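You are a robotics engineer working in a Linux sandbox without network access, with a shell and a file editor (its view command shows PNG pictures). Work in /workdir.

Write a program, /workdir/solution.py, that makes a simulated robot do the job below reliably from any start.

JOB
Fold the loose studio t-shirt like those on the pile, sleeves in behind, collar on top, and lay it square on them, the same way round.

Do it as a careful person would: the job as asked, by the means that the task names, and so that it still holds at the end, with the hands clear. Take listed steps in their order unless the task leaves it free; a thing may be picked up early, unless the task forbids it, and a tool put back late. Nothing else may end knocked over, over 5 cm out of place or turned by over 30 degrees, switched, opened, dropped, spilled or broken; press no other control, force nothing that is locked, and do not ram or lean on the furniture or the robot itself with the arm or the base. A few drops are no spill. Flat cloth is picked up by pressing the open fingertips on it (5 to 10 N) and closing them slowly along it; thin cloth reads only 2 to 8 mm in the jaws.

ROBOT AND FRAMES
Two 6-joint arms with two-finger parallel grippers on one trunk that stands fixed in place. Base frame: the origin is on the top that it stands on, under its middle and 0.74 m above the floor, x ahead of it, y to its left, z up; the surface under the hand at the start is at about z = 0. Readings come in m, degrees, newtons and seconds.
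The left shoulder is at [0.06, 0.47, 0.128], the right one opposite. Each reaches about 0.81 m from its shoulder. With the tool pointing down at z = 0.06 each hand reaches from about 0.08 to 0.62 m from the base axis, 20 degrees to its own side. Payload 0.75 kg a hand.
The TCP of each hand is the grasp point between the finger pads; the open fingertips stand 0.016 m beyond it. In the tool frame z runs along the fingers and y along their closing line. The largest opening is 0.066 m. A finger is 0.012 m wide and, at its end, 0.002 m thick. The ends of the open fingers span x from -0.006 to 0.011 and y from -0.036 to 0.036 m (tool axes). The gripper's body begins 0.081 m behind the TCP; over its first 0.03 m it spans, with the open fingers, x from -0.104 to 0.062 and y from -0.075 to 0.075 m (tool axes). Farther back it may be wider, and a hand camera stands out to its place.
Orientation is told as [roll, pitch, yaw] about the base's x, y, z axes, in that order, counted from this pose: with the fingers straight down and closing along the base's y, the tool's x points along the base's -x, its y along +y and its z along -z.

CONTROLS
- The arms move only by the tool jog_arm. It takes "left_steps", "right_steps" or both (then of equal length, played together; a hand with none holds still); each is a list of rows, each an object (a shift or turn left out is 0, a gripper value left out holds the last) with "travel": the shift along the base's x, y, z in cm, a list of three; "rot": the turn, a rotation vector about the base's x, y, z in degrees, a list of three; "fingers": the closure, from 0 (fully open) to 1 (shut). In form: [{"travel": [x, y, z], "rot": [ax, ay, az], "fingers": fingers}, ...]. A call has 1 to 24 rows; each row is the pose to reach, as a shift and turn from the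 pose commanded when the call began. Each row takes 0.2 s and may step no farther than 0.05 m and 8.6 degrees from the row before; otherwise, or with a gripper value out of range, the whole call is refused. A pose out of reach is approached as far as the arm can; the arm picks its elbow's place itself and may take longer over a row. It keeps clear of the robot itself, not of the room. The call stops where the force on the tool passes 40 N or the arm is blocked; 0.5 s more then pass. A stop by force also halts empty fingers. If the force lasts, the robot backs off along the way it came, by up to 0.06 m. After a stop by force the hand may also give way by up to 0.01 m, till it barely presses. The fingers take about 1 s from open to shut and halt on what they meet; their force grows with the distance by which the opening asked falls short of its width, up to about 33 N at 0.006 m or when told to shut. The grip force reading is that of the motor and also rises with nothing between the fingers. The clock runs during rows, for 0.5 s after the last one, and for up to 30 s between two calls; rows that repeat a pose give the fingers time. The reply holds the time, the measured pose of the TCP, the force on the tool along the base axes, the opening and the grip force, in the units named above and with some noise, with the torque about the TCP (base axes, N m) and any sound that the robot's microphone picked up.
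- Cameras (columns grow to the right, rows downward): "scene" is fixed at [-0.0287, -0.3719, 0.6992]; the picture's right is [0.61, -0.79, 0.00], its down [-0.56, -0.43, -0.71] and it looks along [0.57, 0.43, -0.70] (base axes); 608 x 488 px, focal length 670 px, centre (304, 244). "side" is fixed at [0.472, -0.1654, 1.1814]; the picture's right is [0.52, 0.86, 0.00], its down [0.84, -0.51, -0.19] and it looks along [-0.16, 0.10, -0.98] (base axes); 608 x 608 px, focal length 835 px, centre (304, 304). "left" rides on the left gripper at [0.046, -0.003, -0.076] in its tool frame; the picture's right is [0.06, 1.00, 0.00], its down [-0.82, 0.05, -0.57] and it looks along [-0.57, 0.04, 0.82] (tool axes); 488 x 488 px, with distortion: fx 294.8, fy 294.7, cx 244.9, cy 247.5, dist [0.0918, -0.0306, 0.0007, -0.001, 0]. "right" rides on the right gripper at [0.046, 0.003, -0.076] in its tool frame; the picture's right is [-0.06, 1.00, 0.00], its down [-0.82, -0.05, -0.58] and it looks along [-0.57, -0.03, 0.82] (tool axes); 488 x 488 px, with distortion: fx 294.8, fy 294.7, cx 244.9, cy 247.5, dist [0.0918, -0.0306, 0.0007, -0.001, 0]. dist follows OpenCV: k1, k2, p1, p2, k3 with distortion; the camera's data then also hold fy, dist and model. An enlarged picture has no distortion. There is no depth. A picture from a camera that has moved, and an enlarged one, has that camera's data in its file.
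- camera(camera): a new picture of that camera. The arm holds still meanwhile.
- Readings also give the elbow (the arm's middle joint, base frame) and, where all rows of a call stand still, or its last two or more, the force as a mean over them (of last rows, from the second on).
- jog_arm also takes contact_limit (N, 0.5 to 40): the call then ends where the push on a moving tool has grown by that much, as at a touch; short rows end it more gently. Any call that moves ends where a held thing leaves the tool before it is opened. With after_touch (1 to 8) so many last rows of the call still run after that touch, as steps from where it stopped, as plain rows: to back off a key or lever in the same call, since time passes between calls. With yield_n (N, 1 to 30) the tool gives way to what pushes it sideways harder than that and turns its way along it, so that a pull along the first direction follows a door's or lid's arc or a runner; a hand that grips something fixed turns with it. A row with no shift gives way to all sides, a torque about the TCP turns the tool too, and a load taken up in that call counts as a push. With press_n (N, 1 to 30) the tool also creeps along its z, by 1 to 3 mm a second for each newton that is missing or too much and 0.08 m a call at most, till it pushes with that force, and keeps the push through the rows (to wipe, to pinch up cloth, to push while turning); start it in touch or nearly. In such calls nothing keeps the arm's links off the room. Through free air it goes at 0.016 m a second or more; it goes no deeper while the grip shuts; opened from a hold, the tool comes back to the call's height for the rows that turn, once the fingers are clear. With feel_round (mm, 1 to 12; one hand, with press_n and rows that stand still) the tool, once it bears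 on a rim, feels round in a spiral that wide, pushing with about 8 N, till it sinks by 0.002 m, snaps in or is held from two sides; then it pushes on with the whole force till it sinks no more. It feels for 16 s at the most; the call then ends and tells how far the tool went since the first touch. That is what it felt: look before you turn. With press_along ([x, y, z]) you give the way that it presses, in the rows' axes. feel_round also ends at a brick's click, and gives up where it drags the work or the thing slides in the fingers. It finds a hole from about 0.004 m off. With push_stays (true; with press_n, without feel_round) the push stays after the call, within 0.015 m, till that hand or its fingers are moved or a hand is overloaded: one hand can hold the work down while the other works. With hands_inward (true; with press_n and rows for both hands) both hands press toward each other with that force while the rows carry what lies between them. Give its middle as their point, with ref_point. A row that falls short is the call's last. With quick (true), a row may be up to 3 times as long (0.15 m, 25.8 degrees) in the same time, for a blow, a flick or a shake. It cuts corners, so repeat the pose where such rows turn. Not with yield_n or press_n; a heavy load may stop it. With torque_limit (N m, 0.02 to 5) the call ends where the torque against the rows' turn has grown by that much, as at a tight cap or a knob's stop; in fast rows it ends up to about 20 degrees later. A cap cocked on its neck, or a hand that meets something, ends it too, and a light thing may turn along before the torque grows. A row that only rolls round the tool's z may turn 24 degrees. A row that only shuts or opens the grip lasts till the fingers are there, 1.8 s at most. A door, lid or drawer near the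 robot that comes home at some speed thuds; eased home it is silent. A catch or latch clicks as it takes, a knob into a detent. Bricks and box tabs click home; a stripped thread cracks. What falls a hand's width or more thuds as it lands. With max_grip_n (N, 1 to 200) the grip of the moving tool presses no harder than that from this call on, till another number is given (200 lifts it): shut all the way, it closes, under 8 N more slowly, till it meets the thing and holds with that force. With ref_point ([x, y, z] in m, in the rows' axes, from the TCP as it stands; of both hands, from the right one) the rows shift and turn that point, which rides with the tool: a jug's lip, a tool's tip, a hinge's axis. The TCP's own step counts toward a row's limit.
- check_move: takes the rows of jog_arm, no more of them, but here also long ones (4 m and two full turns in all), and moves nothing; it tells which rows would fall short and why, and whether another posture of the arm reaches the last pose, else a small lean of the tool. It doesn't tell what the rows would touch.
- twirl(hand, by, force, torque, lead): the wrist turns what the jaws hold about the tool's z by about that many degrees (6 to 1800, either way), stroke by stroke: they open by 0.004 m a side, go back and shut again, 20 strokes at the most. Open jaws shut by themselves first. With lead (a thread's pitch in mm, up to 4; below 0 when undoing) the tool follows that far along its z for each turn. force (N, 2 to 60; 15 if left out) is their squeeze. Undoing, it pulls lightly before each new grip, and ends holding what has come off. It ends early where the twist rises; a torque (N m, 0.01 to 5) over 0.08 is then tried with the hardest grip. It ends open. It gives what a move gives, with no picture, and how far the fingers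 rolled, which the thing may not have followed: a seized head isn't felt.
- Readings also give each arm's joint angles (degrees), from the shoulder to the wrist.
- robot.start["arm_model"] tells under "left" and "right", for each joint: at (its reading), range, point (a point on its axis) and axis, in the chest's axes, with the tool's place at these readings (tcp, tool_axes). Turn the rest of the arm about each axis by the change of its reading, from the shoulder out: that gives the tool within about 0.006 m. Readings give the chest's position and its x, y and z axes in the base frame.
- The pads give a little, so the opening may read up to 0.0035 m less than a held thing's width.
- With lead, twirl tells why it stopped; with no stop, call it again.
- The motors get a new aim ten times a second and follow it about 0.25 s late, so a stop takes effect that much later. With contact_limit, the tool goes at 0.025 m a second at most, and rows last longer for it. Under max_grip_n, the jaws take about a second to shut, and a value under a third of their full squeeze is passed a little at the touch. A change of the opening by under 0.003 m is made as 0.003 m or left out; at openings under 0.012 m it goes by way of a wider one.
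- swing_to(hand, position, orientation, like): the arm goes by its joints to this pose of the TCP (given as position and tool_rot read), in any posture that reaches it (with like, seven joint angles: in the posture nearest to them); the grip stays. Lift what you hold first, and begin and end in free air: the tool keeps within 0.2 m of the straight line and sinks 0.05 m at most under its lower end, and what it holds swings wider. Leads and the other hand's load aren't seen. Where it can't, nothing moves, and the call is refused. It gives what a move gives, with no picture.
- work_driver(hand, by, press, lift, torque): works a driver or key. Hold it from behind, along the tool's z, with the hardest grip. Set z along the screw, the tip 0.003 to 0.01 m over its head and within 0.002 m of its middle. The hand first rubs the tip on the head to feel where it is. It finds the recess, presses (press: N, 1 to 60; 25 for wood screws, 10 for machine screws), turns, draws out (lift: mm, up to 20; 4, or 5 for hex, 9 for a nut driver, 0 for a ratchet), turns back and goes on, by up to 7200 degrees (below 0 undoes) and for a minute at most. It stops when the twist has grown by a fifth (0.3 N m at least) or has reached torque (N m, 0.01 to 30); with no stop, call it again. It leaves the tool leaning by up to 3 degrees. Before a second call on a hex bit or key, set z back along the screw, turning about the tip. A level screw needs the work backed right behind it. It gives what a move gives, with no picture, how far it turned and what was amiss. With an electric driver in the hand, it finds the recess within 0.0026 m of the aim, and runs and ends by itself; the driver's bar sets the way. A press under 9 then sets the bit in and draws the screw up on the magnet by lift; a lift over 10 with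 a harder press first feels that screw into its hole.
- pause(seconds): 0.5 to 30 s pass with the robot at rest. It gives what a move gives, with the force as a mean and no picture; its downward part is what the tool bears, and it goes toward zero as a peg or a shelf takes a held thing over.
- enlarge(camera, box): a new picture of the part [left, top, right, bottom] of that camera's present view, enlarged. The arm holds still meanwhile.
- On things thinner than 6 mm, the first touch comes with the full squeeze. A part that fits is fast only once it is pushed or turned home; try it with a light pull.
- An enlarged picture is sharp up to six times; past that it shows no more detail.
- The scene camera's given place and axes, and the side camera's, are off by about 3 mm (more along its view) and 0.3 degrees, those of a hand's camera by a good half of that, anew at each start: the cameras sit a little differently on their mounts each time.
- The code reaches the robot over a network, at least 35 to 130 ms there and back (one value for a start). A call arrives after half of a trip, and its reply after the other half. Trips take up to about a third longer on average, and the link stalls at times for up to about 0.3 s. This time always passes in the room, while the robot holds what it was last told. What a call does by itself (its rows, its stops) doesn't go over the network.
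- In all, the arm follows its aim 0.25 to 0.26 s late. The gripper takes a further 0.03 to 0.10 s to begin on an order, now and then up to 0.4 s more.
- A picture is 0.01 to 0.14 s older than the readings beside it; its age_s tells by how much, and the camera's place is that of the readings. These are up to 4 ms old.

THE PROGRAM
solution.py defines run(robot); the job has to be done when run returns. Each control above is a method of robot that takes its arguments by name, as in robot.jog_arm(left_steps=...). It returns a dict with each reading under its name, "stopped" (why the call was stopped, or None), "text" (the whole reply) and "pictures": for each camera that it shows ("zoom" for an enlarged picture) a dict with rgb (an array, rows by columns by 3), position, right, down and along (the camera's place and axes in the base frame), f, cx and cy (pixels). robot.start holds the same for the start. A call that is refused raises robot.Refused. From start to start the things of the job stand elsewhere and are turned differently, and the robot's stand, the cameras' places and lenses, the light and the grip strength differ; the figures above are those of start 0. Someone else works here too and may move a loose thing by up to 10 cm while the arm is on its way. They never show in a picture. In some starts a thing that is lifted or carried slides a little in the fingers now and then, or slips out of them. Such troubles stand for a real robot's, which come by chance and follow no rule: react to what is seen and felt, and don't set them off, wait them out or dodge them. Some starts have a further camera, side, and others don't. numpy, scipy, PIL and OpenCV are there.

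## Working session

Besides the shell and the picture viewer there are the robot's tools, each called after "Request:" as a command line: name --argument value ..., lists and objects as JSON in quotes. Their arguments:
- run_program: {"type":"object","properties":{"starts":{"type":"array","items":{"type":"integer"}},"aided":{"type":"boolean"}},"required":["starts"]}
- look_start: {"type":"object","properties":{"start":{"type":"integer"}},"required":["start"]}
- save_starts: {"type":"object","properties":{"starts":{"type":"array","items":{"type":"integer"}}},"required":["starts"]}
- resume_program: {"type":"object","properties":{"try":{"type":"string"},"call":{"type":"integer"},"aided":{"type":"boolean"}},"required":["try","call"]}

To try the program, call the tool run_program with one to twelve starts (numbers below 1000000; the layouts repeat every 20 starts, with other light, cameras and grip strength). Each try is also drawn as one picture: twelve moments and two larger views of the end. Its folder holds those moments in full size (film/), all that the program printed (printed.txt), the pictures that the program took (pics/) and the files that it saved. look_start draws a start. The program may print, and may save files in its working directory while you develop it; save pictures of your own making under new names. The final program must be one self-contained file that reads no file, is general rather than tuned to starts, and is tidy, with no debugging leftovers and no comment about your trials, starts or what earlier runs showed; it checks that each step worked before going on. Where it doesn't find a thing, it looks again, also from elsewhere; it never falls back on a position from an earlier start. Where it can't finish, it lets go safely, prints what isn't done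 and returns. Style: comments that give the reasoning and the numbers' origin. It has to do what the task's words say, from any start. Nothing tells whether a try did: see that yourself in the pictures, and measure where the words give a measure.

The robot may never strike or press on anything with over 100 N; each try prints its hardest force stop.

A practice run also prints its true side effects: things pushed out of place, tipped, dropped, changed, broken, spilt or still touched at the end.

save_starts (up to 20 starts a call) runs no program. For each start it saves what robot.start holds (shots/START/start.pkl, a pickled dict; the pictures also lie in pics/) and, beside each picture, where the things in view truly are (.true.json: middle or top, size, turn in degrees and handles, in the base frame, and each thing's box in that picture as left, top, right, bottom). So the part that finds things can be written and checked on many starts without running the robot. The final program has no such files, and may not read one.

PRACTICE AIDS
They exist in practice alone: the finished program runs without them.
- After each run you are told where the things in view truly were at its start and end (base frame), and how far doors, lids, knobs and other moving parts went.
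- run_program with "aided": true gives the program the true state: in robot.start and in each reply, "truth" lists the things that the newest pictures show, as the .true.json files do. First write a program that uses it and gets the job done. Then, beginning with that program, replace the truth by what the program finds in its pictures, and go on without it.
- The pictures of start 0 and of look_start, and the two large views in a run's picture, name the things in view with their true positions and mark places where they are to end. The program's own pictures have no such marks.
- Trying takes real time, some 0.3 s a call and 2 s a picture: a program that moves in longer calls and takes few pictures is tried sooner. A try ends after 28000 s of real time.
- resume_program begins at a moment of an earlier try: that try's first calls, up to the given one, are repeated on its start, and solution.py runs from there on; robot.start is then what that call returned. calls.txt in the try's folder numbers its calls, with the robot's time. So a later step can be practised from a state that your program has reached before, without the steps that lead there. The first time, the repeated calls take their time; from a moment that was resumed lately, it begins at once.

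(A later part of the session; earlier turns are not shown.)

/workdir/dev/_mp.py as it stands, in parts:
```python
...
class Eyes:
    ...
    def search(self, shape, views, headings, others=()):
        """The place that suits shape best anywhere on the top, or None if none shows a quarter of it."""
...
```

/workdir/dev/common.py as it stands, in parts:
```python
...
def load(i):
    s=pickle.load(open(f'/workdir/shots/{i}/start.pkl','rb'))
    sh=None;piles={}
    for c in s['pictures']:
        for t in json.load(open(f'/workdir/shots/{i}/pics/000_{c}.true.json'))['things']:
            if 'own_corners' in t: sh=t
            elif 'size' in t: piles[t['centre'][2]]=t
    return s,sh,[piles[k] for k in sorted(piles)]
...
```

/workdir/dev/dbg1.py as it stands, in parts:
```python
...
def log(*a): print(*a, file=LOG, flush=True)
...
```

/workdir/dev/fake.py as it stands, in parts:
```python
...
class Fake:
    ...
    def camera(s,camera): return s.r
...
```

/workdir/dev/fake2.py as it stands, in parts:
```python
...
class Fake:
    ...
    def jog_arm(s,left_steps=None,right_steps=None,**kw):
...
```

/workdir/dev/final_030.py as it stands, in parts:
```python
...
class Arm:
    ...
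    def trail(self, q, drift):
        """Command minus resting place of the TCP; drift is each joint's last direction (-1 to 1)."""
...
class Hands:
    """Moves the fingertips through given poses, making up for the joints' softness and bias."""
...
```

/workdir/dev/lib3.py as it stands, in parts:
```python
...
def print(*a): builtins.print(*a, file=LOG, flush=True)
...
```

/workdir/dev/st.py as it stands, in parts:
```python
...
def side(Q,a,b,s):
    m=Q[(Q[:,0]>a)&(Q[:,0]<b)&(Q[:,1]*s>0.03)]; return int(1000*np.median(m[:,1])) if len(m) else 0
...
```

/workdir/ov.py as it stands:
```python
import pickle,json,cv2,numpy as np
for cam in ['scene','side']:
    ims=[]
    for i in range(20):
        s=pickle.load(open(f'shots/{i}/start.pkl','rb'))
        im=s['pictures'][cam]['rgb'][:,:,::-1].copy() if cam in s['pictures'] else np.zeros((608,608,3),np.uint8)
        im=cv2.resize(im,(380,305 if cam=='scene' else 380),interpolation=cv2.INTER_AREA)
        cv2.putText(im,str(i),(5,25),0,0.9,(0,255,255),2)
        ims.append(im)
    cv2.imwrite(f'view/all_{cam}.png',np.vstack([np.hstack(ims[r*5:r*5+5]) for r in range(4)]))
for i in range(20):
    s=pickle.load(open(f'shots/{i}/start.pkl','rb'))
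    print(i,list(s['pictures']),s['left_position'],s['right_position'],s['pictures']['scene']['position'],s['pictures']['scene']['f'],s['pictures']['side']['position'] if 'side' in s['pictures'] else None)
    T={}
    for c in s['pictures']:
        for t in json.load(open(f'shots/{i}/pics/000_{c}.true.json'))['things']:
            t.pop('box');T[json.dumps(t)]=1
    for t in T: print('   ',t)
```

View /workdir/runs/033_start1312/film.png

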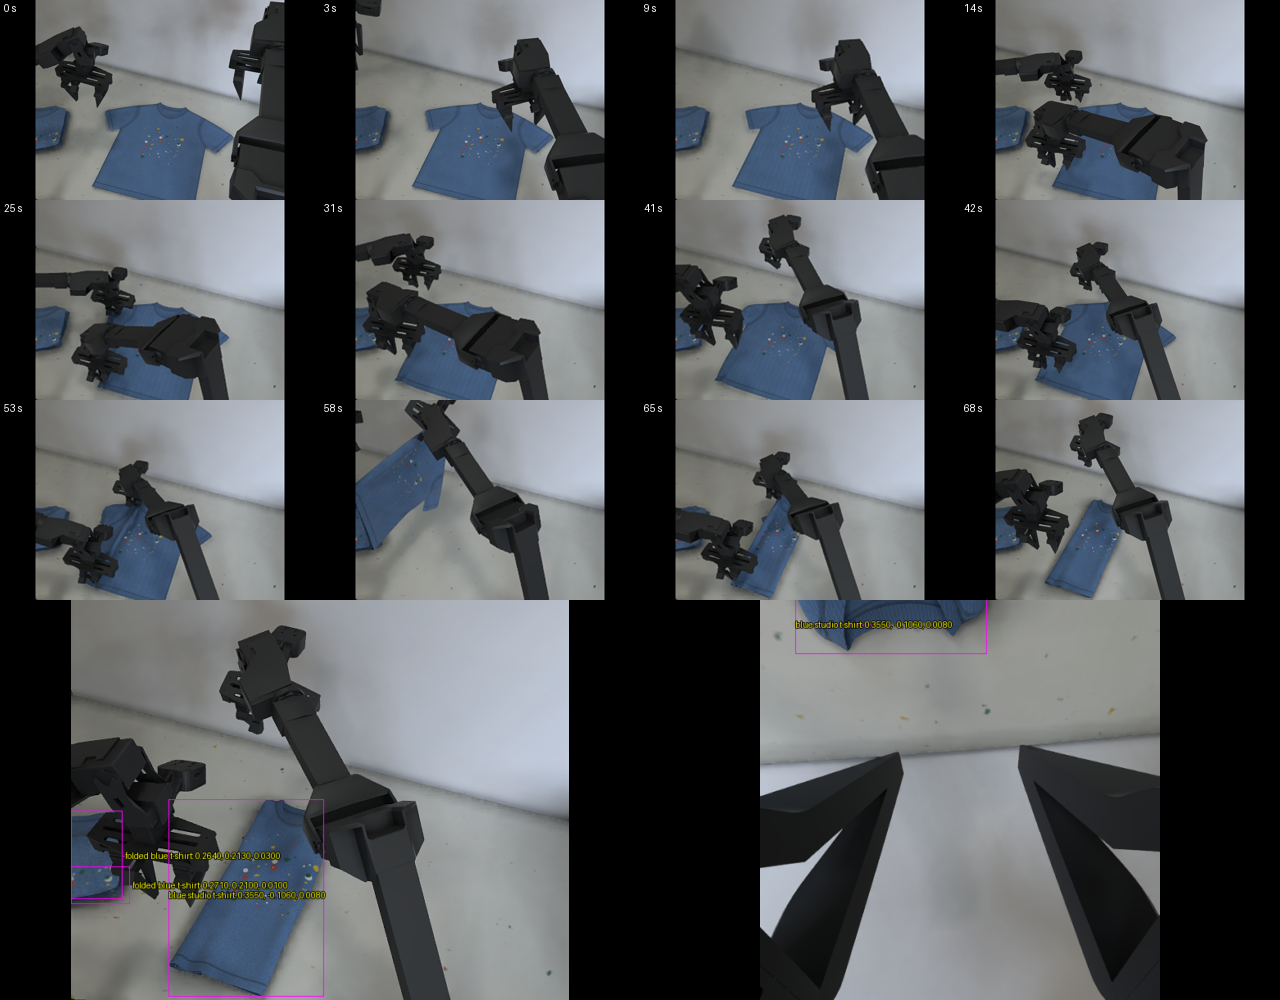

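```bash
cd /workdir; cat > solution.py <<'EOF'
def run(robot):
    print(robot.start['text'][:1500])
    for c in ('side','scene','left'):
        robot.camera(camera=c)
EOF
ls runs/033_start1312; ls runs/033_start1312/film
```

```text
calls.txt
dump.pkl
film
film.png
log.txt
pics
printed.txt
solution.py
00_0s.png
01_3s.png
02_9s.png
03_14s.png
04_25s.png
05_31s.png
06_41s.png
07_42s.png
08_53s.png
09_58s.png
10_65s.png
11_68s.png
```

Request:
resume_program --try "033_start1312" --call 44

```text
start 1312: the program ran to its end; ended at 63 s after 3 calls; force stops 1, the hardest at 40 N; side effects: smock is still touched; picture: runs/034_start1312/film.png
truly, at the start (base frame, m): blue studio t-shirt middle [0.37, -0.194, 0.002], its own corners (two of the hem, then the upper outer ends) [[0.149, -0.068, 0.002], [0.183, -0.368, 0.002], [0.496, -0.411, 0.003], [0.444, 0.046, 0.003]], the middle of its top edge [0.549, -0.174, 0.002], 100% lying open; folded blue t-shirt middle [0.264, 0.213, 0.03], turned -59.0 degrees; folded blue t-shirt middle [0.271, 0.21, 0.01], turned -62.0 degrees
truly, at the end (base frame, m): blue studio t-shirt middle [0.348, -0.166, 0.047], its own corners (two of the hem, then the upper outer ends) [[0.147, -0.182, 0.06], [0.148, -0.113, 0.002], [0.439, -0.037, 0.002], [0.447, -0.17, 0.007]], the middle of its top edge [0.526, -0.175, 0.058], 37% lying open; folded blue t-shirt middle [0.264, 0.213, 0.03], turned -59.0 degrees; folded blue t-shirt middle [0.271, 0.21, 0.01], turned -62.0 degrees
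clock: 62.8
left_position: [0.1479, -0.1781, 0.1343]
left_tool_rot: [-29.6, -1.9, -1.5]
left_contact_force: [-0.6, 4.4, -0.3]
left_wrist_torque: [0.11, -0.02, -0.02]
left_grip_width: 0.0029
left_grasp_force: 32.9
left_joint angles: [81.2, 45.6, 0.0, 42.0, 4.0, 63.0, 78.2]
left_elbow: [0.099, 0.2169, 0.295]
right_position: [0.4955, -0.1677, 0.1318]
right_tool_rot: [1.3, -15.4, -2.7]
right_contact_force: [4.4, 3.0, -0.2]
right_wrist_torque: [-0.01, 0.11, -0.01]
right_grip_width: 0.0031
right_grasp_force: 32.8
right_joint angles: [38.1, 27.0, 0.0, 71.4, -9.6, 69.3, 43.1]
right_elbow: [0.209, -0.3529, 0.3679]
left joints allow a turn about the tool's z of: [250.0, -90.0]
right joints allow a turn about the tool's z of: [130.0, -210.0]
chest position: [-0.0, 0.0002, 0.1279]
chest axes: [[1.0, 0.0001, 0.0], [-0.0001, 1.0, 0.0], [0.0, 0.0, 1.0]]
stops so far: 1, the hardest at 40 N
stopped in row 5 (left hand): the force on the tool passed its limit at 40 N (the readings are from after the stop); the commanded pose is now the measured one
```

```bash
cd /workdir; cat > solution.py <<'EOF'
import numpy as np
def run(robot):
    def p(r): print(r['clock'], r['left_position'], r['left_contact_force'], r['left_wrist_torque'], r['right_position'], r['right_contact_force'], r['left_elbow'], r['stopped'])
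    p(robot.start)
    L=[(-0.147, 0.125), (-0.115, 0.12),(-0.092,0.102),(-0.069, 0.084),(-0.051,0.065), (-0.033, 0.047), (0.006, 0.032), (0.042, 0.026)]
    R=[(-0.135, 0.137), (-0.104, 0.134),(-0.085,0.124),(-0.065, 0.114),(-0.047,0.105), (-0.03, 0.097), (0.003, 0.069), (0.032, 0.04)]
    for k in range(1,len(L)):
        d=lambda A:[{'travel':[0,100*(A[k][0]-A[k-1][0]),100*(A[k][1]-A[k-1][1])]}]
        r=robot.jog_arm(left_steps=d(L),right_steps=d(R)); p(r)
        if k in (3,5) or r['stopped']: robot.camera(camera='side'); robot.camera(camera='scene')
        if r['stopped']: break
EOF
ls runs/034_start1312/pics
```

```text
054_side.json
054_side.png
055_scene.json
055_scene.png
056_left.json
056_left.png
```

Request:
resume_program --try "033_start1312" --call 43

```text
start 1312: the program ran to its end; ended at 67 s after 11 calls; force stops 0; side effects: smock is still touched; picture: runs/035_start1312/film.png
truly, at the start (base frame, m): blue studio t-shirt middle [0.37, -0.194, 0.002], its own corners (two of the hem, then the upper outer ends) [[0.149, -0.068, 0.002], [0.183, -0.368, 0.002], [0.496, -0.411, 0.003], [0.444, 0.046, 0.003]], the middle of its top edge [0.549, -0.174, 0.002], 100% lying open; folded blue t-shirt middle [0.264, 0.213, 0.03], turned -59.0 degrees; folded blue t-shirt middle [0.271, 0.21, 0.01], turned -62.0 degrees
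truly, at the end (base frame, m): blue studio t-shirt middle [0.338, -0.091, 0.015], its own corners (two of the hem, then the upper outer ends) [[0.136, -0.086, 0.006], [0.145, -0.077, 0.001], [0.439, -0.022, 0.001], [0.439, -0.143, 0.016]], the middle of its top edge [0.516, -0.091, 0.014], 42% lying open; folded blue t-shirt middle [0.264, 0.213, 0.03], turned -59.0 degrees; folded blue t-shirt middle [0.271, 0.21, 0.01], turned -62.0 degrees
61.3 [0.1462, -0.2189, 0.1422] [-0.9, 6.8, -0.4] [0.12, 0.0, -0.01] [0.4921, -0.2069, 0.1544] [4.2, 3.0, -0.3] [0.095, 0.2159, 0.295] None
62.1 [0.1444, -0.1928, 0.1174] [1.4, -5.4, 0.5] [0.08, -0.02, 0.02] [0.4895, -0.181, 0.1635] [-5.0, -3.7, -1.7] [0.0938, 0.234, 0.3201] None
62.9 [0.145, -0.1679, 0.1024] [2.3, -7.4, 0.4] [0.14, -0.02, 0.04] [0.4903, -0.163, 0.1541] [-6.2, -6.4, -1.1] [0.0929, 0.251, 0.3381] None
63.6 [0.1453, -0.1446, 0.0865] [1.7, -5.3, -1.6] [0.09, -0.04, -0.02] [0.4889, -0.1412, 0.144] [-5.3, -4.3, -1.4] [0.093, 0.263, 0.3511] None
64.5 [0.1447, -0.1257, 0.0694] [1.9, -4.6, -1.0] [0.06, -0.03, 0.03] [0.4888, -0.1229, 0.1344] [-6.4, -3.1, -1.9] [0.093, 0.2711, 0.358] None
65.3 [0.1448, -0.1076, 0.0538] [3.0, -4.9, -0.2] [0.06, -0.03, 0.01] [0.4882, -0.1058, 0.1252] [-8.1, -4.8, -2.4] [0.0927, 0.277, 0.3632] None
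66.2 [0.1442, -0.0686, 0.0422] [3.4, -3.4, -1.9] [0.07, -0.02, -0.01] [0.4879, -0.0736, 0.0976] [-6.3, -4.6, -2.8] [0.0928, 0.2959, 0.3779] None
67.0 [0.1436, -0.0319, 0.0385] [3.1, -4.5, -2.0] [0.05, 0.03, -0.01] [0.4869, -0.0451, 0.0686] [-7.0, -6.3, -0.8] [0.092, 0.3169, 0.391] None
```

```bash
cd /workdir; cp dev/final_030.py solution.py; ls runs | tail -3; ls runs/035_start1312/pics; python3 - <<'EOF'
import cv2,glob,numpy as np
fs=['runs/034_start1312/pics/054_side.png','runs/034_start1312/pics/055_scene.png']+sorted(glob.glob('runs/035_start1312/pics/*side.png'))[-2:]
ims=[cv2.resize(cv2.imread(f),(480,480)) for f in fs]
cv2.imwrite('view/m.png',np.hstack(ims)); print(fs)
EOF
```

```text
033_start1326
034_start1312
035_start1312
057_side.json
057_side.png
058_scene.json
058_scene.png
061_side.json
061_side.png
062_scene.json
062_scene.png
['runs/034_start1312/pics/054_side.png', 'runs/034_start1312/pics/055_scene.png', 'runs/035_start1312/pics/057_side.png', 'runs/035_start1312/pics/061_side.png']
```

View /workdir/view/m.png

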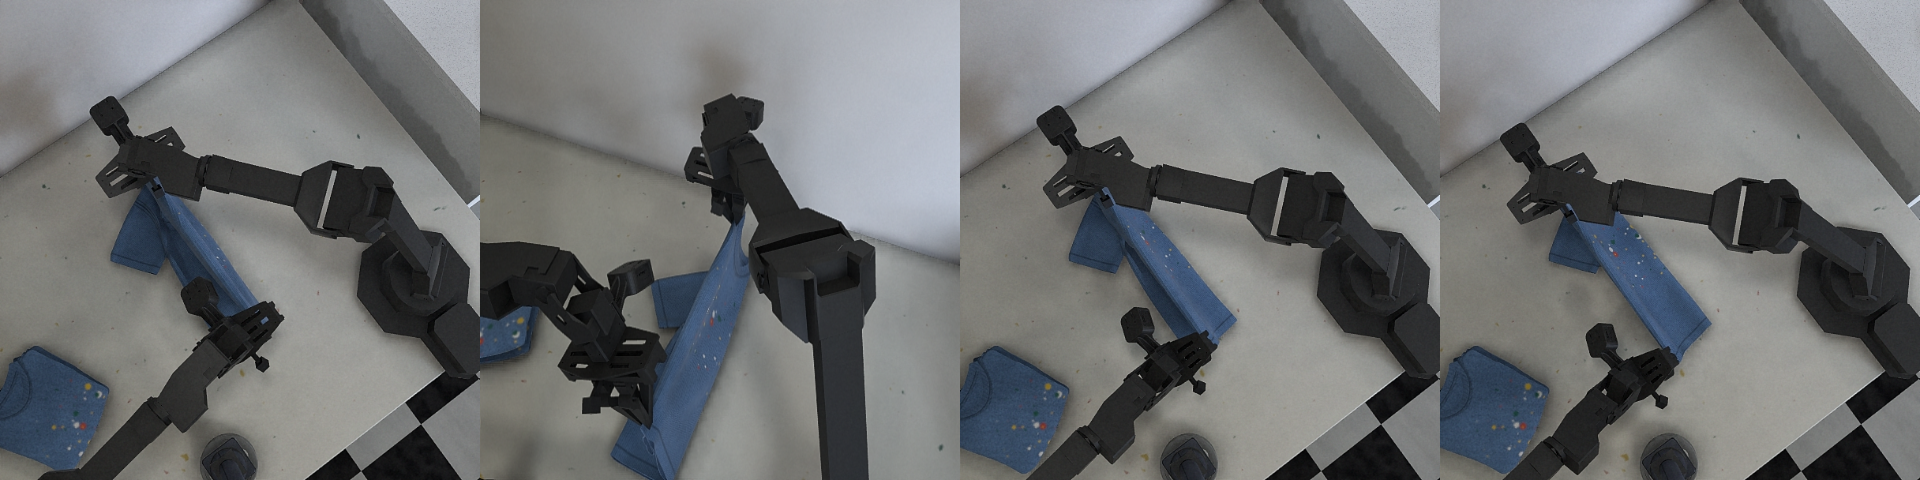

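```bash
cd /workdir/runs; grep -h -A2 '^NOTE' 02[3-8]_start*/log.txt 03[1-3]_start*/log.txt | grep -v '^--' | sed -E 's/ w=[0-9.]+ q=\[[^]]*\]//g' | cut -c1-150 | head -70; grep -h '^NOTE' 0*/log.txt | sed -E 's/NOTE [0-9.]+ //; s/row [0-9]+/row/' | cut -c1-70 | sort | uniq -c
```

```text
NOTE 130.5 stopped in row 5 (right hand): the force on the tool passed its limit at 40 N (t []
NOTE 75.7 stopped in row 5 (right hand): the force on the tool passed its limit at 40 N (t []
NOTE 72.0 stopped in row 6 (left hand): the force on the tool passed its limit at 40 N (th []
NOTE 77.2 stopped in row 5 (left hand): the force on the tool passed its limit at 40 N (th []
NOTE 105.2 stopped in row 3 (left hand): the held thing left the tool; the commanded pose i []
pinch 0.0088
   tips [ 1 -6  0]
NOTE 68.5 stopped in row 5 (left hand): the force on the tool passed its limit at 40 N (th []
NOTE 52.1 stopped in row 4 (right hand): the held thing left the tool; the commanded pose  []
pinch 0.0049 0.0067
   tips [ 1 -4  4] [0 3 3]
NOTE 109.2 stopped in row 6 (right hand): the force on the tool passed its limit at 40 N (t []
NOTE 81.1 stopped in row 6 (right hand): the force on the tool passed its limit at 40 N (t []
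NOTE 63.4 stopped in row 2 (left hand): the held thing left the tool; the commanded pose i []
NOTE 59.9 stopped in row 4 (right hand): the held thing left the tool; the commanded pose  []
pinch 0.0073 0.0071
   tips [ 2 -4  5] [ 2  3 -1]
NOTE 97.9 stopped in row 8 (left hand): the held thing left the tool; the commanded pose i []
pinch 0.0078
   tips [ 3 -6  4]
NOTE 83.1 stopped in row 9 (left hand): the held thing left the tool; the commanded pose i []
pinch 0.008
   tips [ 1 -7  3]
NOTE 98.3 stopped in row 8 (left hand): the held thing left the tool; the commanded pose i []
pinch 0.0084
   tips [ 0 -4  8]
NOTE 107.8 stopped in row 4 (left hand): the held thing left the tool; the commanded pose i []
pinch 0.008
   tips [-1 -9 -2]
NOTE 108.6 stopped in row 6 (left hand): the held thing left the tool; the commanded pose i []
pinch 0.0085
   tips [ 5 -6  4]
NOTE 97.8 stopped in row 8 (left hand): the held thing left the tool; the commanded pose i []
pinch 0.0087
   tips [-2 -6  0]
NOTE 94.5 stopped in row 8 (left hand): the held thing left the tool; the commanded pose i []
pinch 0.0077
   tips [-2 -3  3]
NOTE 114.0 stopped in row 7 (left hand): the held thing left the tool; the commanded pose i []
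pinch 0.0091
   tips [ 2 -5  3]
NOTE 29.4 None ["left hand out of reach, approached as far as the arm can: row 1 (row 1: the arm can't take that pose from this posture; short by 0.0 
t=30.8 left [497  79 122] err=[ -4   6 -18] right [230  -4 122] err=[-2 -1  6]
t=33.0 right [ 300 -330  220] err=[-4  3 -2]
NOTE 128.5 stopped in row 8 (left hand): the held thing left the tool; the commanded pose i []
pinch 0.0085
   tips [ -1 -10  -4]
NOTE 109.7 stopped in row 6 (left hand): the held thing left the tool; the commanded pose i []
pinch 0.0078
   tips [-2 -6  5]
NOTE 124.2 stopped in row 8 (left hand): the held thing left the tool; the commanded pose i []
pinch 0.0087
   tips [ 3 -6 -4]
NOTE 98.7 stopped in row 7 (left hand): the held thing left the tool; the commanded pose i []
pinch 0.0087
   tips [ 0 -6  0]
NOTE 111.8 stopped in row 6 (left hand): the held thing left the tool; the commanded pose i []
pinch 0.0084
   tips [-1 -9 10]
NOTE 88.8 stopped in row 7 (left hand): the held thing left the tool; the commanded pose i []
pinch 0.0084
   tips [-1 -7  2]
NOTE 107.3 stopped in row 8 (left hand): the held thing left the tool; the commanded pose i []
pinch 0.0087
   tips [-1 -7  1]
NOTE 85.0 stopped in row 6 (left hand): the held thing left the tool; the commanded pose i []
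pinch 0.0104
   tips [-2 -6  6]
NOTE 86.0 stopped in row 7 (left hand): the held thing left the tool; the commanded pose i []
pinch 0.01
      3 NOTE None ["left hand out of reach, approached as far as the arm can: 
     31 NOTE None ['hardest press of base, trunk or arm so far: 106 N', 'stops
     31 NOTE None ['hardest press of base, trunk or arm so far: 107 N', 'stops
     28 NOTE None ['hardest press of base, trunk or arm so far: 36 N', 'stops 
     27 NOTE None ['hardest press of base, trunk or arm so far: 45 N', 'stops 
      6 NOTE None ['stops so far: 1, the hardest at 40 N']
     92 NOTE None ['stops so far: 2']
      1 NOTE None ['the left upper arm leant on something, up to 10 N', 'harde
      1 NOTE None ['the left upper arm leant on something, up to 11 N', 'stops
      1 NOTE None ['the left upper arm leant on something, up to 18 N', 'stops
      1 NOTE None ['the left upper arm leant on something, up to 8 N', 'hardes
     13 NOTE stopped in row (left hand): the arm was blocked (upper arm on som
      6 NOTE stopped in row (left hand): the arm was blocked; the commanded po
      2 NOTE stopped in row (left hand): the force on the tool passed its limi
      1 NOTE stopped in row (right hand): the held thing left the tool; the co
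      4 None ["left hand out of reach, approached as far as the arm can: row (
      8 None ["right hand out of reach, approached as far as the arm can: row 
     17 None ['left hand out of reach, approached as far as the arm can: row (
      9 None ['right hand out of reach, approached as far as the arm can: row 
      1 stopped in row (left hand): the arm was blocked; the commanded pose is
      4 stopped in row (left hand): the force on the tool passed its limit at 
     22 stopped in row (left hand): the held thing left the tool; the commande
      4 stopped in row (right hand): the force on the tool passed its limit at
      4 stopped in row (right hand): the held thing left the tool; the command
```

```bash
cd /workdir/dev; python3 hm.py 033; OMP_NUM_THREADS=1 python3 ov.py 033 1300,1320,1302,1322,1306,1326,1313,1319,1309,1305,1318 0.15 right:packet0:0.34,-0.05,0.02 left:-1:P
```

```text
1312 incomplete
          L   W  hemL hemR | strip Rtip  Ltip | packet Rtip  Ltip | top final
1300    198  168   21   25   84   68   78  -57   33   10   51  -47   39   75
1320    195  160   17   16   86   68   77  -54   49   31   60  -56   37   74
033t=2  196  164   19   20   85   68   77  -55   41   20   55  -51   38   74  <- mean 2
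1302    190  170    8   18   90   68   71  -65   50   29   46  -46   37   72
1306    198  161   24   30   92   66   72  -61   50   37   51  -50   39   74
1319    194  168   16   11   76   64   78  -57   52   42   45  -54   37   79
1326    203  165   15   24   91   61   77  -58   60   34   52  -39   44   73
033t=2  196  166   15   20   87   64   74  -60   53   35   48  -47   39   74  <- mean 4
1305    195  168   10   11   86   59   73  -70   55   45   37  -35   38   77
1322    197  180   17   40   87   51   73  -62   47   -7   37  -33   40   72
033t=2  196  174   13   25   86   55   73  -66   51   19   37  -34   39   74  <- mean 2
1309    200  164   11    7   87   56   74  -73   65   57   63  -58   35   72
1313    201  166   22   29   95   71   78  -55   52   26   60  -56   41   73
1318    195  171   24   28   96   70   72  -42   73   42   54  -46   39   73
033t=2  198  167   19   21   92   65   74  -56   63   41   59  -53   38   72  <- mean 3
```

View /workdir/view/m.png

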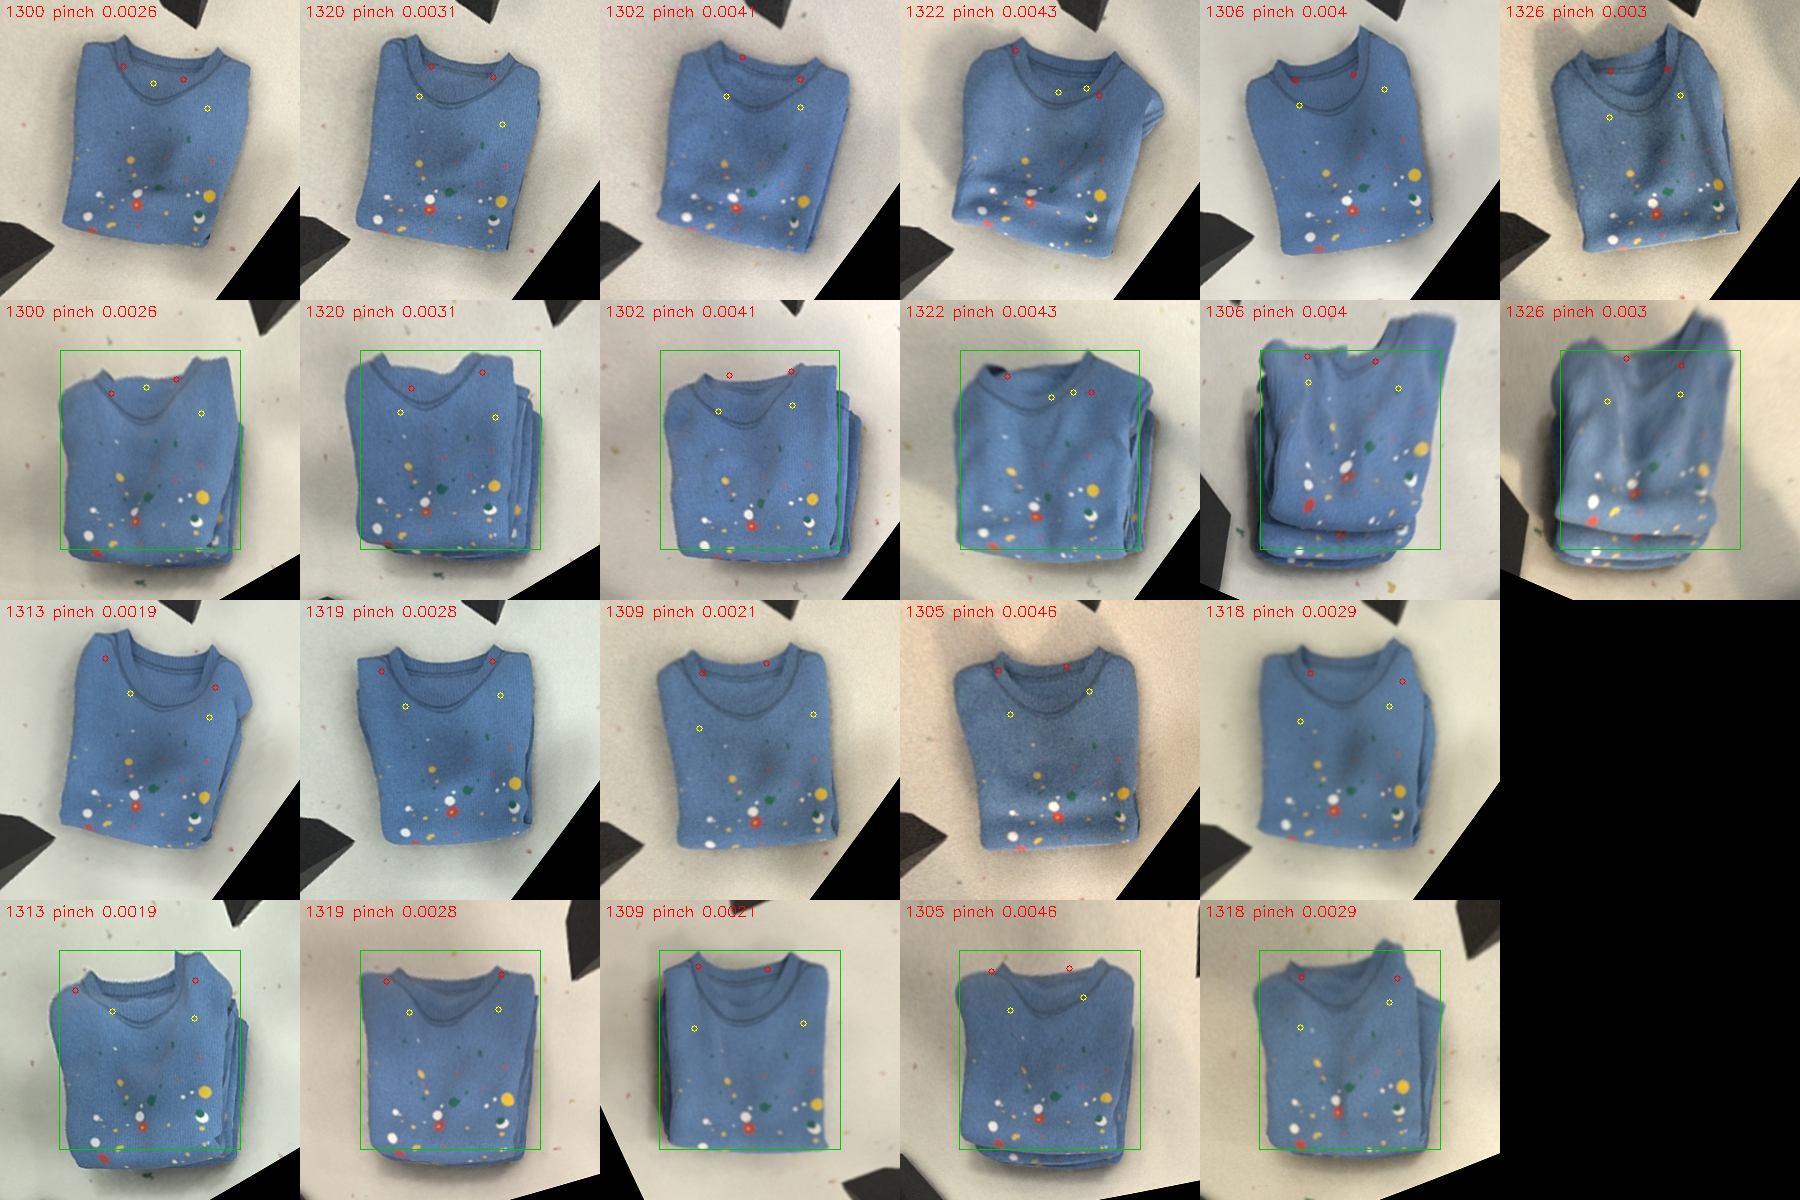

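```bash
cd /workdir/runs; for f in $(grep -l '^NOTE' 02[0-8]_start*/log.txt 03[1-3]_start*/log.txt); do awk -v f=$f '/^NOTE/{n=$0; getline a; if (a ~ /^t=/) {getline b; print f, substr(n,1,90); print "    " a; print "    " b}}' $f; done | sed -E 's/ w=[0-9.]+ q=\[[^]]*\]//g' | cut -c1-160 | head -40; grep -B3 -A6 'NOTE 63.4' 02*/log.txt | sed -E 's/ q=\[[^]]*\]//g' | cut -c1-190; cd ../dev; python3 - <<'EOF'
from common import *
import importlib.util
spec=importlib.util.spec_from_file_location('sol','/workdir/dev/final_030.py'); S=importlib.util.module_from_spec(spec); spec.loader.exec_module(S)
class R: start=load(12)[0]
H=S.Hands(R)
print(H.arm['left'].trail(np.array([81.2,45.6,42,4,63,78.2]),np.zeros(6)), H.arm['right'].trail(np.array([38.1,27,71.4,-9.6,69.3,43.1]),np.zeros(6)))
EOF
```

```text
020_start234/log.txt NOTE 13.8 None ['left hand out of reach, approached as far as the arm can: row 2 (row 2: t
    t=14.8 left [196 -18  77] err=[-1  1 26] right [536  15  77] err=[-1  0  9]
    agree 0.99 ['scene', 'side', 'left', 'right']
028_start439/log.txt NOTE 29.4 None ["left hand out of reach, approached as far as the arm can: row 1 (row 1: t
    t=30.8 left [497  79 122] err=[ -4   6 -18] right [230  -4 122] err=[-2 -1  6]
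    t=33.0 right [ 300 -330  220] err=[-4  3 -2]
033_start1312/log.txt NOTE 62.8 stopped in row 5 (left hand): the force on the tool passed its limit at 40 N (th
    t=64.8 left [159 -73  10] err=[-2 -1 17] right [503 -51  10] err=[ 0 -5 30]
    t=67.8 left [158 -74 147] err=[ 0 -3 26] right [504 -56 160] err=[ 2 -4 27]
024_start300/log.txt-t=52.0 left [346  -4  18] err=[ 0 -2 -1] w=0.0598 right [ 349 -112   18] err=[-1 -1 -1] w=0.0598
024_start300/log.txt-pinch 0.0064 0.0077
024_start300/log.txt-   tips [-2 -7  6] [2 1 7]
024_start300/log.txt:NOTE 63.4 stopped in row 2 (left hand): the held thing left the tool; the commanded pose i []
[ 0.     -0.      0.0249] [-0.0008 -0.0006  0.0186]
```

```bash
cd /workdir/dev; N=300 OMP_NUM_THREADS=1 python3 ov.py 033 1306,1326,1313,1318,1322,1300,1320,1302,1319,1309,1305 0.13 right:strip0:0.44,-0.07,0.01; python3 rg.py 033 | cut -c1-170
```

```text
run    st   lay drawn     x     y    hd  neck rtip0 slant  lean    lz    ly    tx    ty    tz     w   e1y   e1z   e2y   e2z   e3y   e3z   tip     W neckS  hemR  hemL
033  1300     0     1   407   -95    16     0  -229    15    32     4    -4     1     3     9     3     1     0    -1     4    -2    -2    68   141    -4     3    11
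033  1320     0     1   409   -92    17     0  -230    20    32     4    -5     3     2    11     3     2     5    -2     3    -3    -3    68   145    -3   -13     8
033  1302     2     0   292  -106    -3    -4  -234     0     8     2    -4    -1     1     2     4    -3   -20     0     0     0     2    68   149    -2   -10    16
033  1322     2     0   295  -107    -3    -4  -234     0     8     5    -1     0     1    -1     3     1   -18    -2     3     0     1    51   153     1   -14    13
033  1305     5     0   413   -81     6    -5  -234    30    32     2    -2     1     3     1     3     1     6    -1     5    -1    -2    59   152    -6   -13    12
033  1306     6     0   313   -95     3    -3  -234     0    16     8    -2     4     5     0     4     2    -1    -3     2    -2     3    66   146   -12    -7     8
033  1326     6     0   315   -96     3    -3  -234     0    16     8    -2     2     5    -1     4     0     3    -1     2    -2     3    61   154    -6   -17    14
033  1309     9     1   402  -104     8    -5  -236     5    32     6    -2     6     2     2     3     3     1    -3     4     0    -1    56   152   -14   -17     8
033  1313    13     1   383  -108     1    -1  -231     0    32     2    -1     4     2     5     4    -1   -12    -1     3     0    -1    71   144    -2     2    16
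033  1318    18     1   436  -102     3     0  -230    30    32     6    -3     5     5     8     2     0     7     0    -1    -2    -4    70   153    -1   -30    21
033  1319    19     1   414   -93     2     1  -229    20    32     4     0     4     0     3     3     1     4     2     4    -2    -3    64   147    -7   -11    15
```

View /workdir/view/m.png

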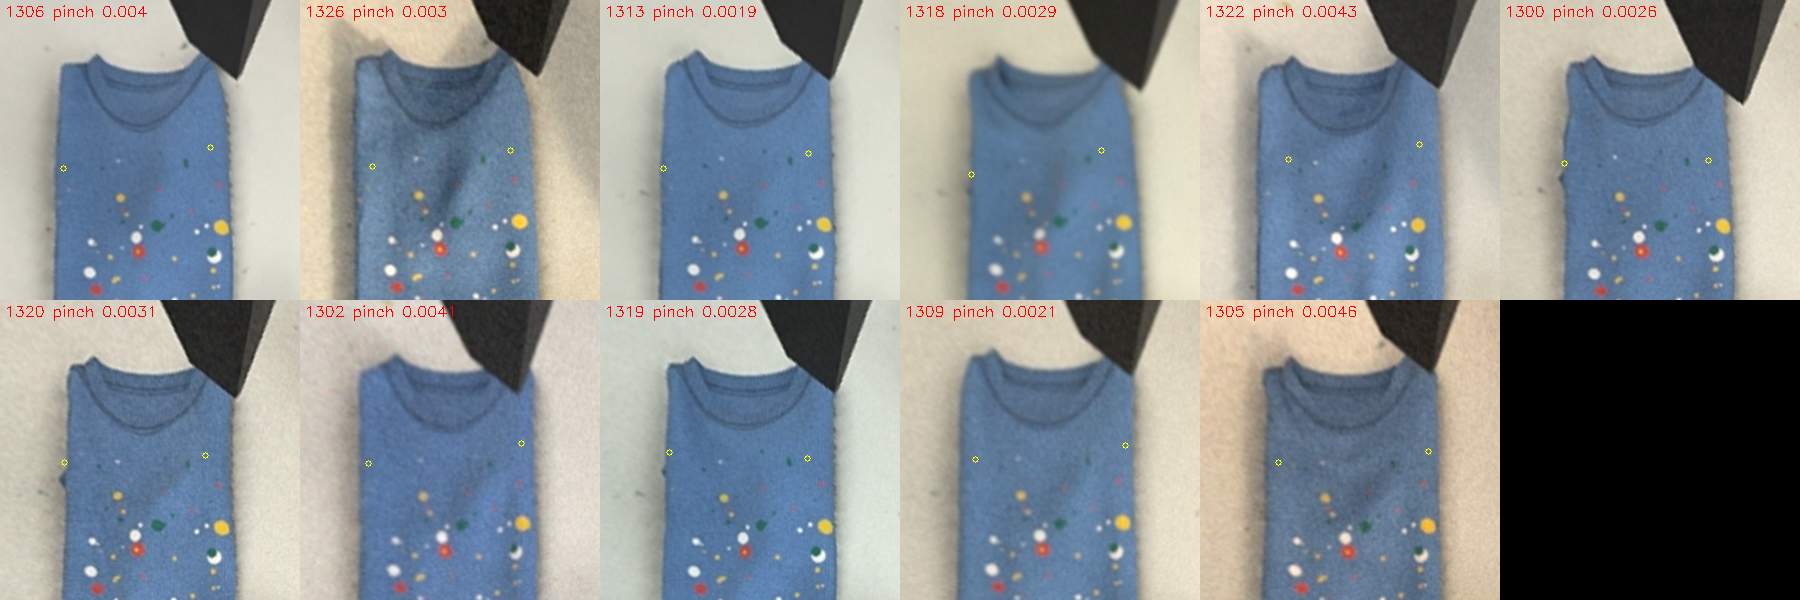

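```bash
cd /workdir/dev; python3 - <<'EOF'
import re,glob,numpy as np
for run in ('027','028','031','032','033'):
    rows=[]
    for f in sorted(glob.glob(f'/workdir/runs/{run}_start*/log.txt')):
        F=[l for l in open(f) if 'in true pile frame' in l]
        if not F: continue
        l=F[-1]; b=np.array(re.findall(r'-?\d+',l.split('box')[1].split('own')[0]),int).reshape(4,2)
        n=np.array(re.findall(r'-?\d+',l.split('neck')[1]),int)
        e=[np.linalg.norm(b[i]-b[(i+1)%4]) for i in range(2)]; d=[abs(b[i]-b[(i+1)%4]) for i in range(2)]
        Lg,W=(e[0],e[1]) if d[0][0]>d[0][1] else (e[1],e[0])
        rows.append([Lg,W,*b.mean(0),n[1],int(re.search(r'top (\d+)',l)[1])])
    r=np.array(rows); print(run,'L',np.sort(r[:,0]).astype(int),'\n    W',np.sort(r[:,1]).astype(int),'\n    mid',r[:,2:4].mean(0).round(),r[:,2:4].std(0).round(),'neck',np.sort(r[:,4]).astype(int),'top',np.sort(r[:,5]).astype(int))
EOF
python3 -c "
import json;print([ (t.get('name'),t.get('size')) for t in json.load(open('/workdir/shots/0/pics/000_scene.true.json'))])" 2>&1 | cut -c1-400
```

```text
027 L [153 155 162 167 170 174 175 178 180 184 187 192] 
    W [139 143 144 147 149 151 153 154 154 155 155 156] 
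    mid [-6. -3.] [8. 4.] neck [-19 -14  -8  -6  -4  -4   1   4  19  22  24  30] top [71 73 74 74 77 78 78 79 79 79 80 89]
028 L [159 162 165 165 169 171 174 177 178 180 183 200] 
    W [134 140 144 145 149 151 151 153 154 154 155 165] 
    mid [ 0. -6.] [10. 18.] neck [-48 -17 -16 -14 -14  -4  -2   1   3  21  22  24] top [71 72 76 77 79 79 80 80 81 81 82 84]
031 L [150 154 154 157 158 162 163 163 167 169 177 179] 
    W [145 149 149 149 152 153 156 158 159 161 162 169] 
    mid [-6. -0.] [7. 7.] neck [-1  3  4  8 10 11 11 12 18 19 19 40] top [73 73 74 74 75 75 75 76 77 80 80 81]
032 L [163 164 167 169 170 175 176 177 178 185 190 201] 
    W [141 143 143 145 146 146 154 155 156 157 162 166] 
    mid [-6.  4.] [8. 7.] neck [-19  -3  -1   1   1   3   8  10  11  16  25  37] top [68 70 71 72 73 73 73 74 76 78 80 88]
033 L [160 167 168 169 173 174 175 176 181 182 184] 
    W [134 141 145 145 146 148 153 155 156 156 157] 
    mid [-6.  2.] [8. 4.] neck [-5 -5 -3 -1  3  4  5  7  8 13 14] top [72 72 72 73 73 73 74 74 75 77 79]
Traceback (most recent call last):
  File "<string>", line 2, in <module>
    import json;print([ (t.get('name'),t.get('size')) for t in json.load(open('/workdir/shots/0/pics/000_scene.true.json'))])
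                         ^^^^^
AttributeError: 'str' object has no attribute 'get'
```

```bash
cd /workdir/dev; python3 - <<'EOF'
import pickle
D=pickle.load(open('/workdir/runs/033_start1319/dump.pkl','rb'))
for t in D[-1]['truth']: print(t)
EOF
cat uv.py
```

```text
{'name': 'blue studio t-shirt', 'centre': [0.287, 0.262, 0.054], 'corners': [[0.369, 0.354, 0.055], [0.198, 0.324, 0.063], [0.212, 0.183, 0.05], [0.382, 0.184, 0.058]], 'top_z': 0.079, 'own_corners': [[0.361, 0.332, 0.045], [0.379, 0.219, 0.045], [0.332, 0.306, 0.064], [0.344, 0.218, 0.055]], 'lies_open': 0.26, 'neck': [0.384, 0.27, 0.042]}
{'name': 'folded blue t-shirt', 'centre': [0.299, 0.262, 0.03], 'size': [0.18, 0.199, 0.02], 'yaw': -84.0, 'tilt': 0, 'foot_top_z': [0.02, 0.041]}
{'name': 'folded blue t-shirt', 'centre': [0.306, 0.259, 0.01], 'size': [0.18, 0.199, 0.02], 'yaw': -87.0, 'tilt': 0, 'foot_top_z': [-0.002, 0.022]}
# uv.py RUN starts : last look of an unaided run; the arm's bias is fitted on earlier looks with the TRUE shirt and pile places
import sys, os, importlib.util
from common import *
open('/workdir/dev/_mp.py','w').write(open('/workdir/dev/m1.py').read()+open('/workdir/dev/p1.py').read())
spec=importlib.util.spec_from_file_location('sol','/workdir/dev/_mp.py'); S=importlib.util.module_from_spec(spec); spec.loader.exec_module(S)
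pre=sys.argv[1]; starts=sys.argv[2].split(','); n=int(os.environ.get('N',400)); half=0.15; per=int(os.environ.get('PER',4))
NECK={}
if os.path.exists('ends.txt'):
    for l in open('ends.txt'):
        a=l.split()
        if a: NECK[a[0]]=np.array(a[1:],float).reshape(-1,2)
def one(s):
    d=f'/workdir/runs/{pre}_start{s}'; fs=sorted(glob.glob(d+'/pics/*.png'),key=lambda f:int(os.path.basename(f).split('_')[0]))
    st,sh,pls=load(int(s)%20); t=pls[-1]; pile=S.Piece(S.PILE,[*t['centre'][:2],(t['yaw']+180)%180-90,*S.PILE.size])
    o,u,_=frame(sh); shirt=S.Piece(S.FLAT,[*(o+0.1995*u),S.heading_of(u),*S.FLAT.size])
    class R: start=st
    H=S.Hands(R); E=S.Eyes(R,H); p0=st['pictures']['left']; tcp,rot=H.read('left'); A=np.array([p0[k] for k in ('right','down','along')]).T
    mR=rot.T@A; mp=rot.T@(np.array(p0['position'])-tcp)
    def view(f):
        p=loadpic(f); r=np.array([p[k] for k in ('right','down','along')]).T@mR.T; c=p['position']-r@mp; q=H.angles('left')
        for w in S.between({0:(tcp,rot)},{0:(c,r)},0.02): q=H.arm['left'].follow(q,*w[0])
        return S.View('left',p,q)
    sc=[i for i,f in enumerate(fs) if 'scene' in f]; early=[f for f in fs[:sc[2]] if 'left' in f]
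    bare=[f for f in fs[sc[-2]:sc[-1]] if 'left' in f][-1:]; last=[f for f in fs if 'left' in f][-1]
    V=[view(f) for f in early+bare]; E.aim(V[1],shirt)
    E.fit(V,[shirt,pile],cameras=['left'],doubt=(2e-4,2e-4,0.05)); E.fit(V,[shirt,pile],cameras=['left'],doubt=(2e-4,2e-4,0.05))
    w=view(last); pl,fr=E.stand(w); p=loadpic(last); p.update(position=pl,right=fr[:,0],down=fr[:,1],along=fr[:,2])
    im=ortho(p,pile.centre[:2],pile.along[:2],pile.across[:2],(-half,half),(-half,half),2*half/n,0.055)[:n,:n,::-1].copy()
    im=np.clip(im*(225/np.percentile(im,90)),0,255).astype(np.uint8)
    px=lambda a,b:(int(n/2-b*n/2/half),int(n/2-a*n/2/half))
    cv2.rectangle(im,px(0.0995,0.09),px(-0.0995,-0.09),(0,200,0),1); cv2.rectangle(im,px(0.1245,0.115),px(-0.1245,-0.115),(0,0,255),1)
    txt=''
    if s in NECK:
        q=pile.local(np.c_[NECK[s],np.zeros(len(NECK[s]))]); cv2.circle(im,px(*q[1]),4,(0,255,255),2); txt='true middle, neck %s'%np.round(1000*q).astype(int).tolist()
    to=pile.local(pl[None])[0]; to=0.03*to/np.linalg.norm(to); cv2.arrowedLine(im,(35,n-35),(int(35-to[1]*900),int(n-35-to[0]*900)),(0,0,255),1)
    cv2.putText(im,f'{s} tilt {np.degrees(np.arccos(S.unit(pl-pile.at(0,0,0.055))[2])):.0f}',(4,16),0,0.55,(0,0,255),1)
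    o=E.outline([w],S.Piece(S.STACK,pile.values),rim=0.15)
    return im,f"{s} outline back/front/left/right {np.round(1000*np.array([o[:,0].min(),o[:,0].max(),o[:,1].max(),o[:,1].min()])).astype(int)} {txt}"
from multiprocessing import Pool
with Pool(4) as P: out=P.map(one,starts)
ims=[a for a,_ in out]; print('\n'.join(b for _,b in out))
while len(ims)%per: ims.append(ims[0]*0)
cv2.imwrite('/workdir/view/m.png',np.vstack([np.hstack(ims[i:i+per]) for i in range(0,len(ims),per)]))
```

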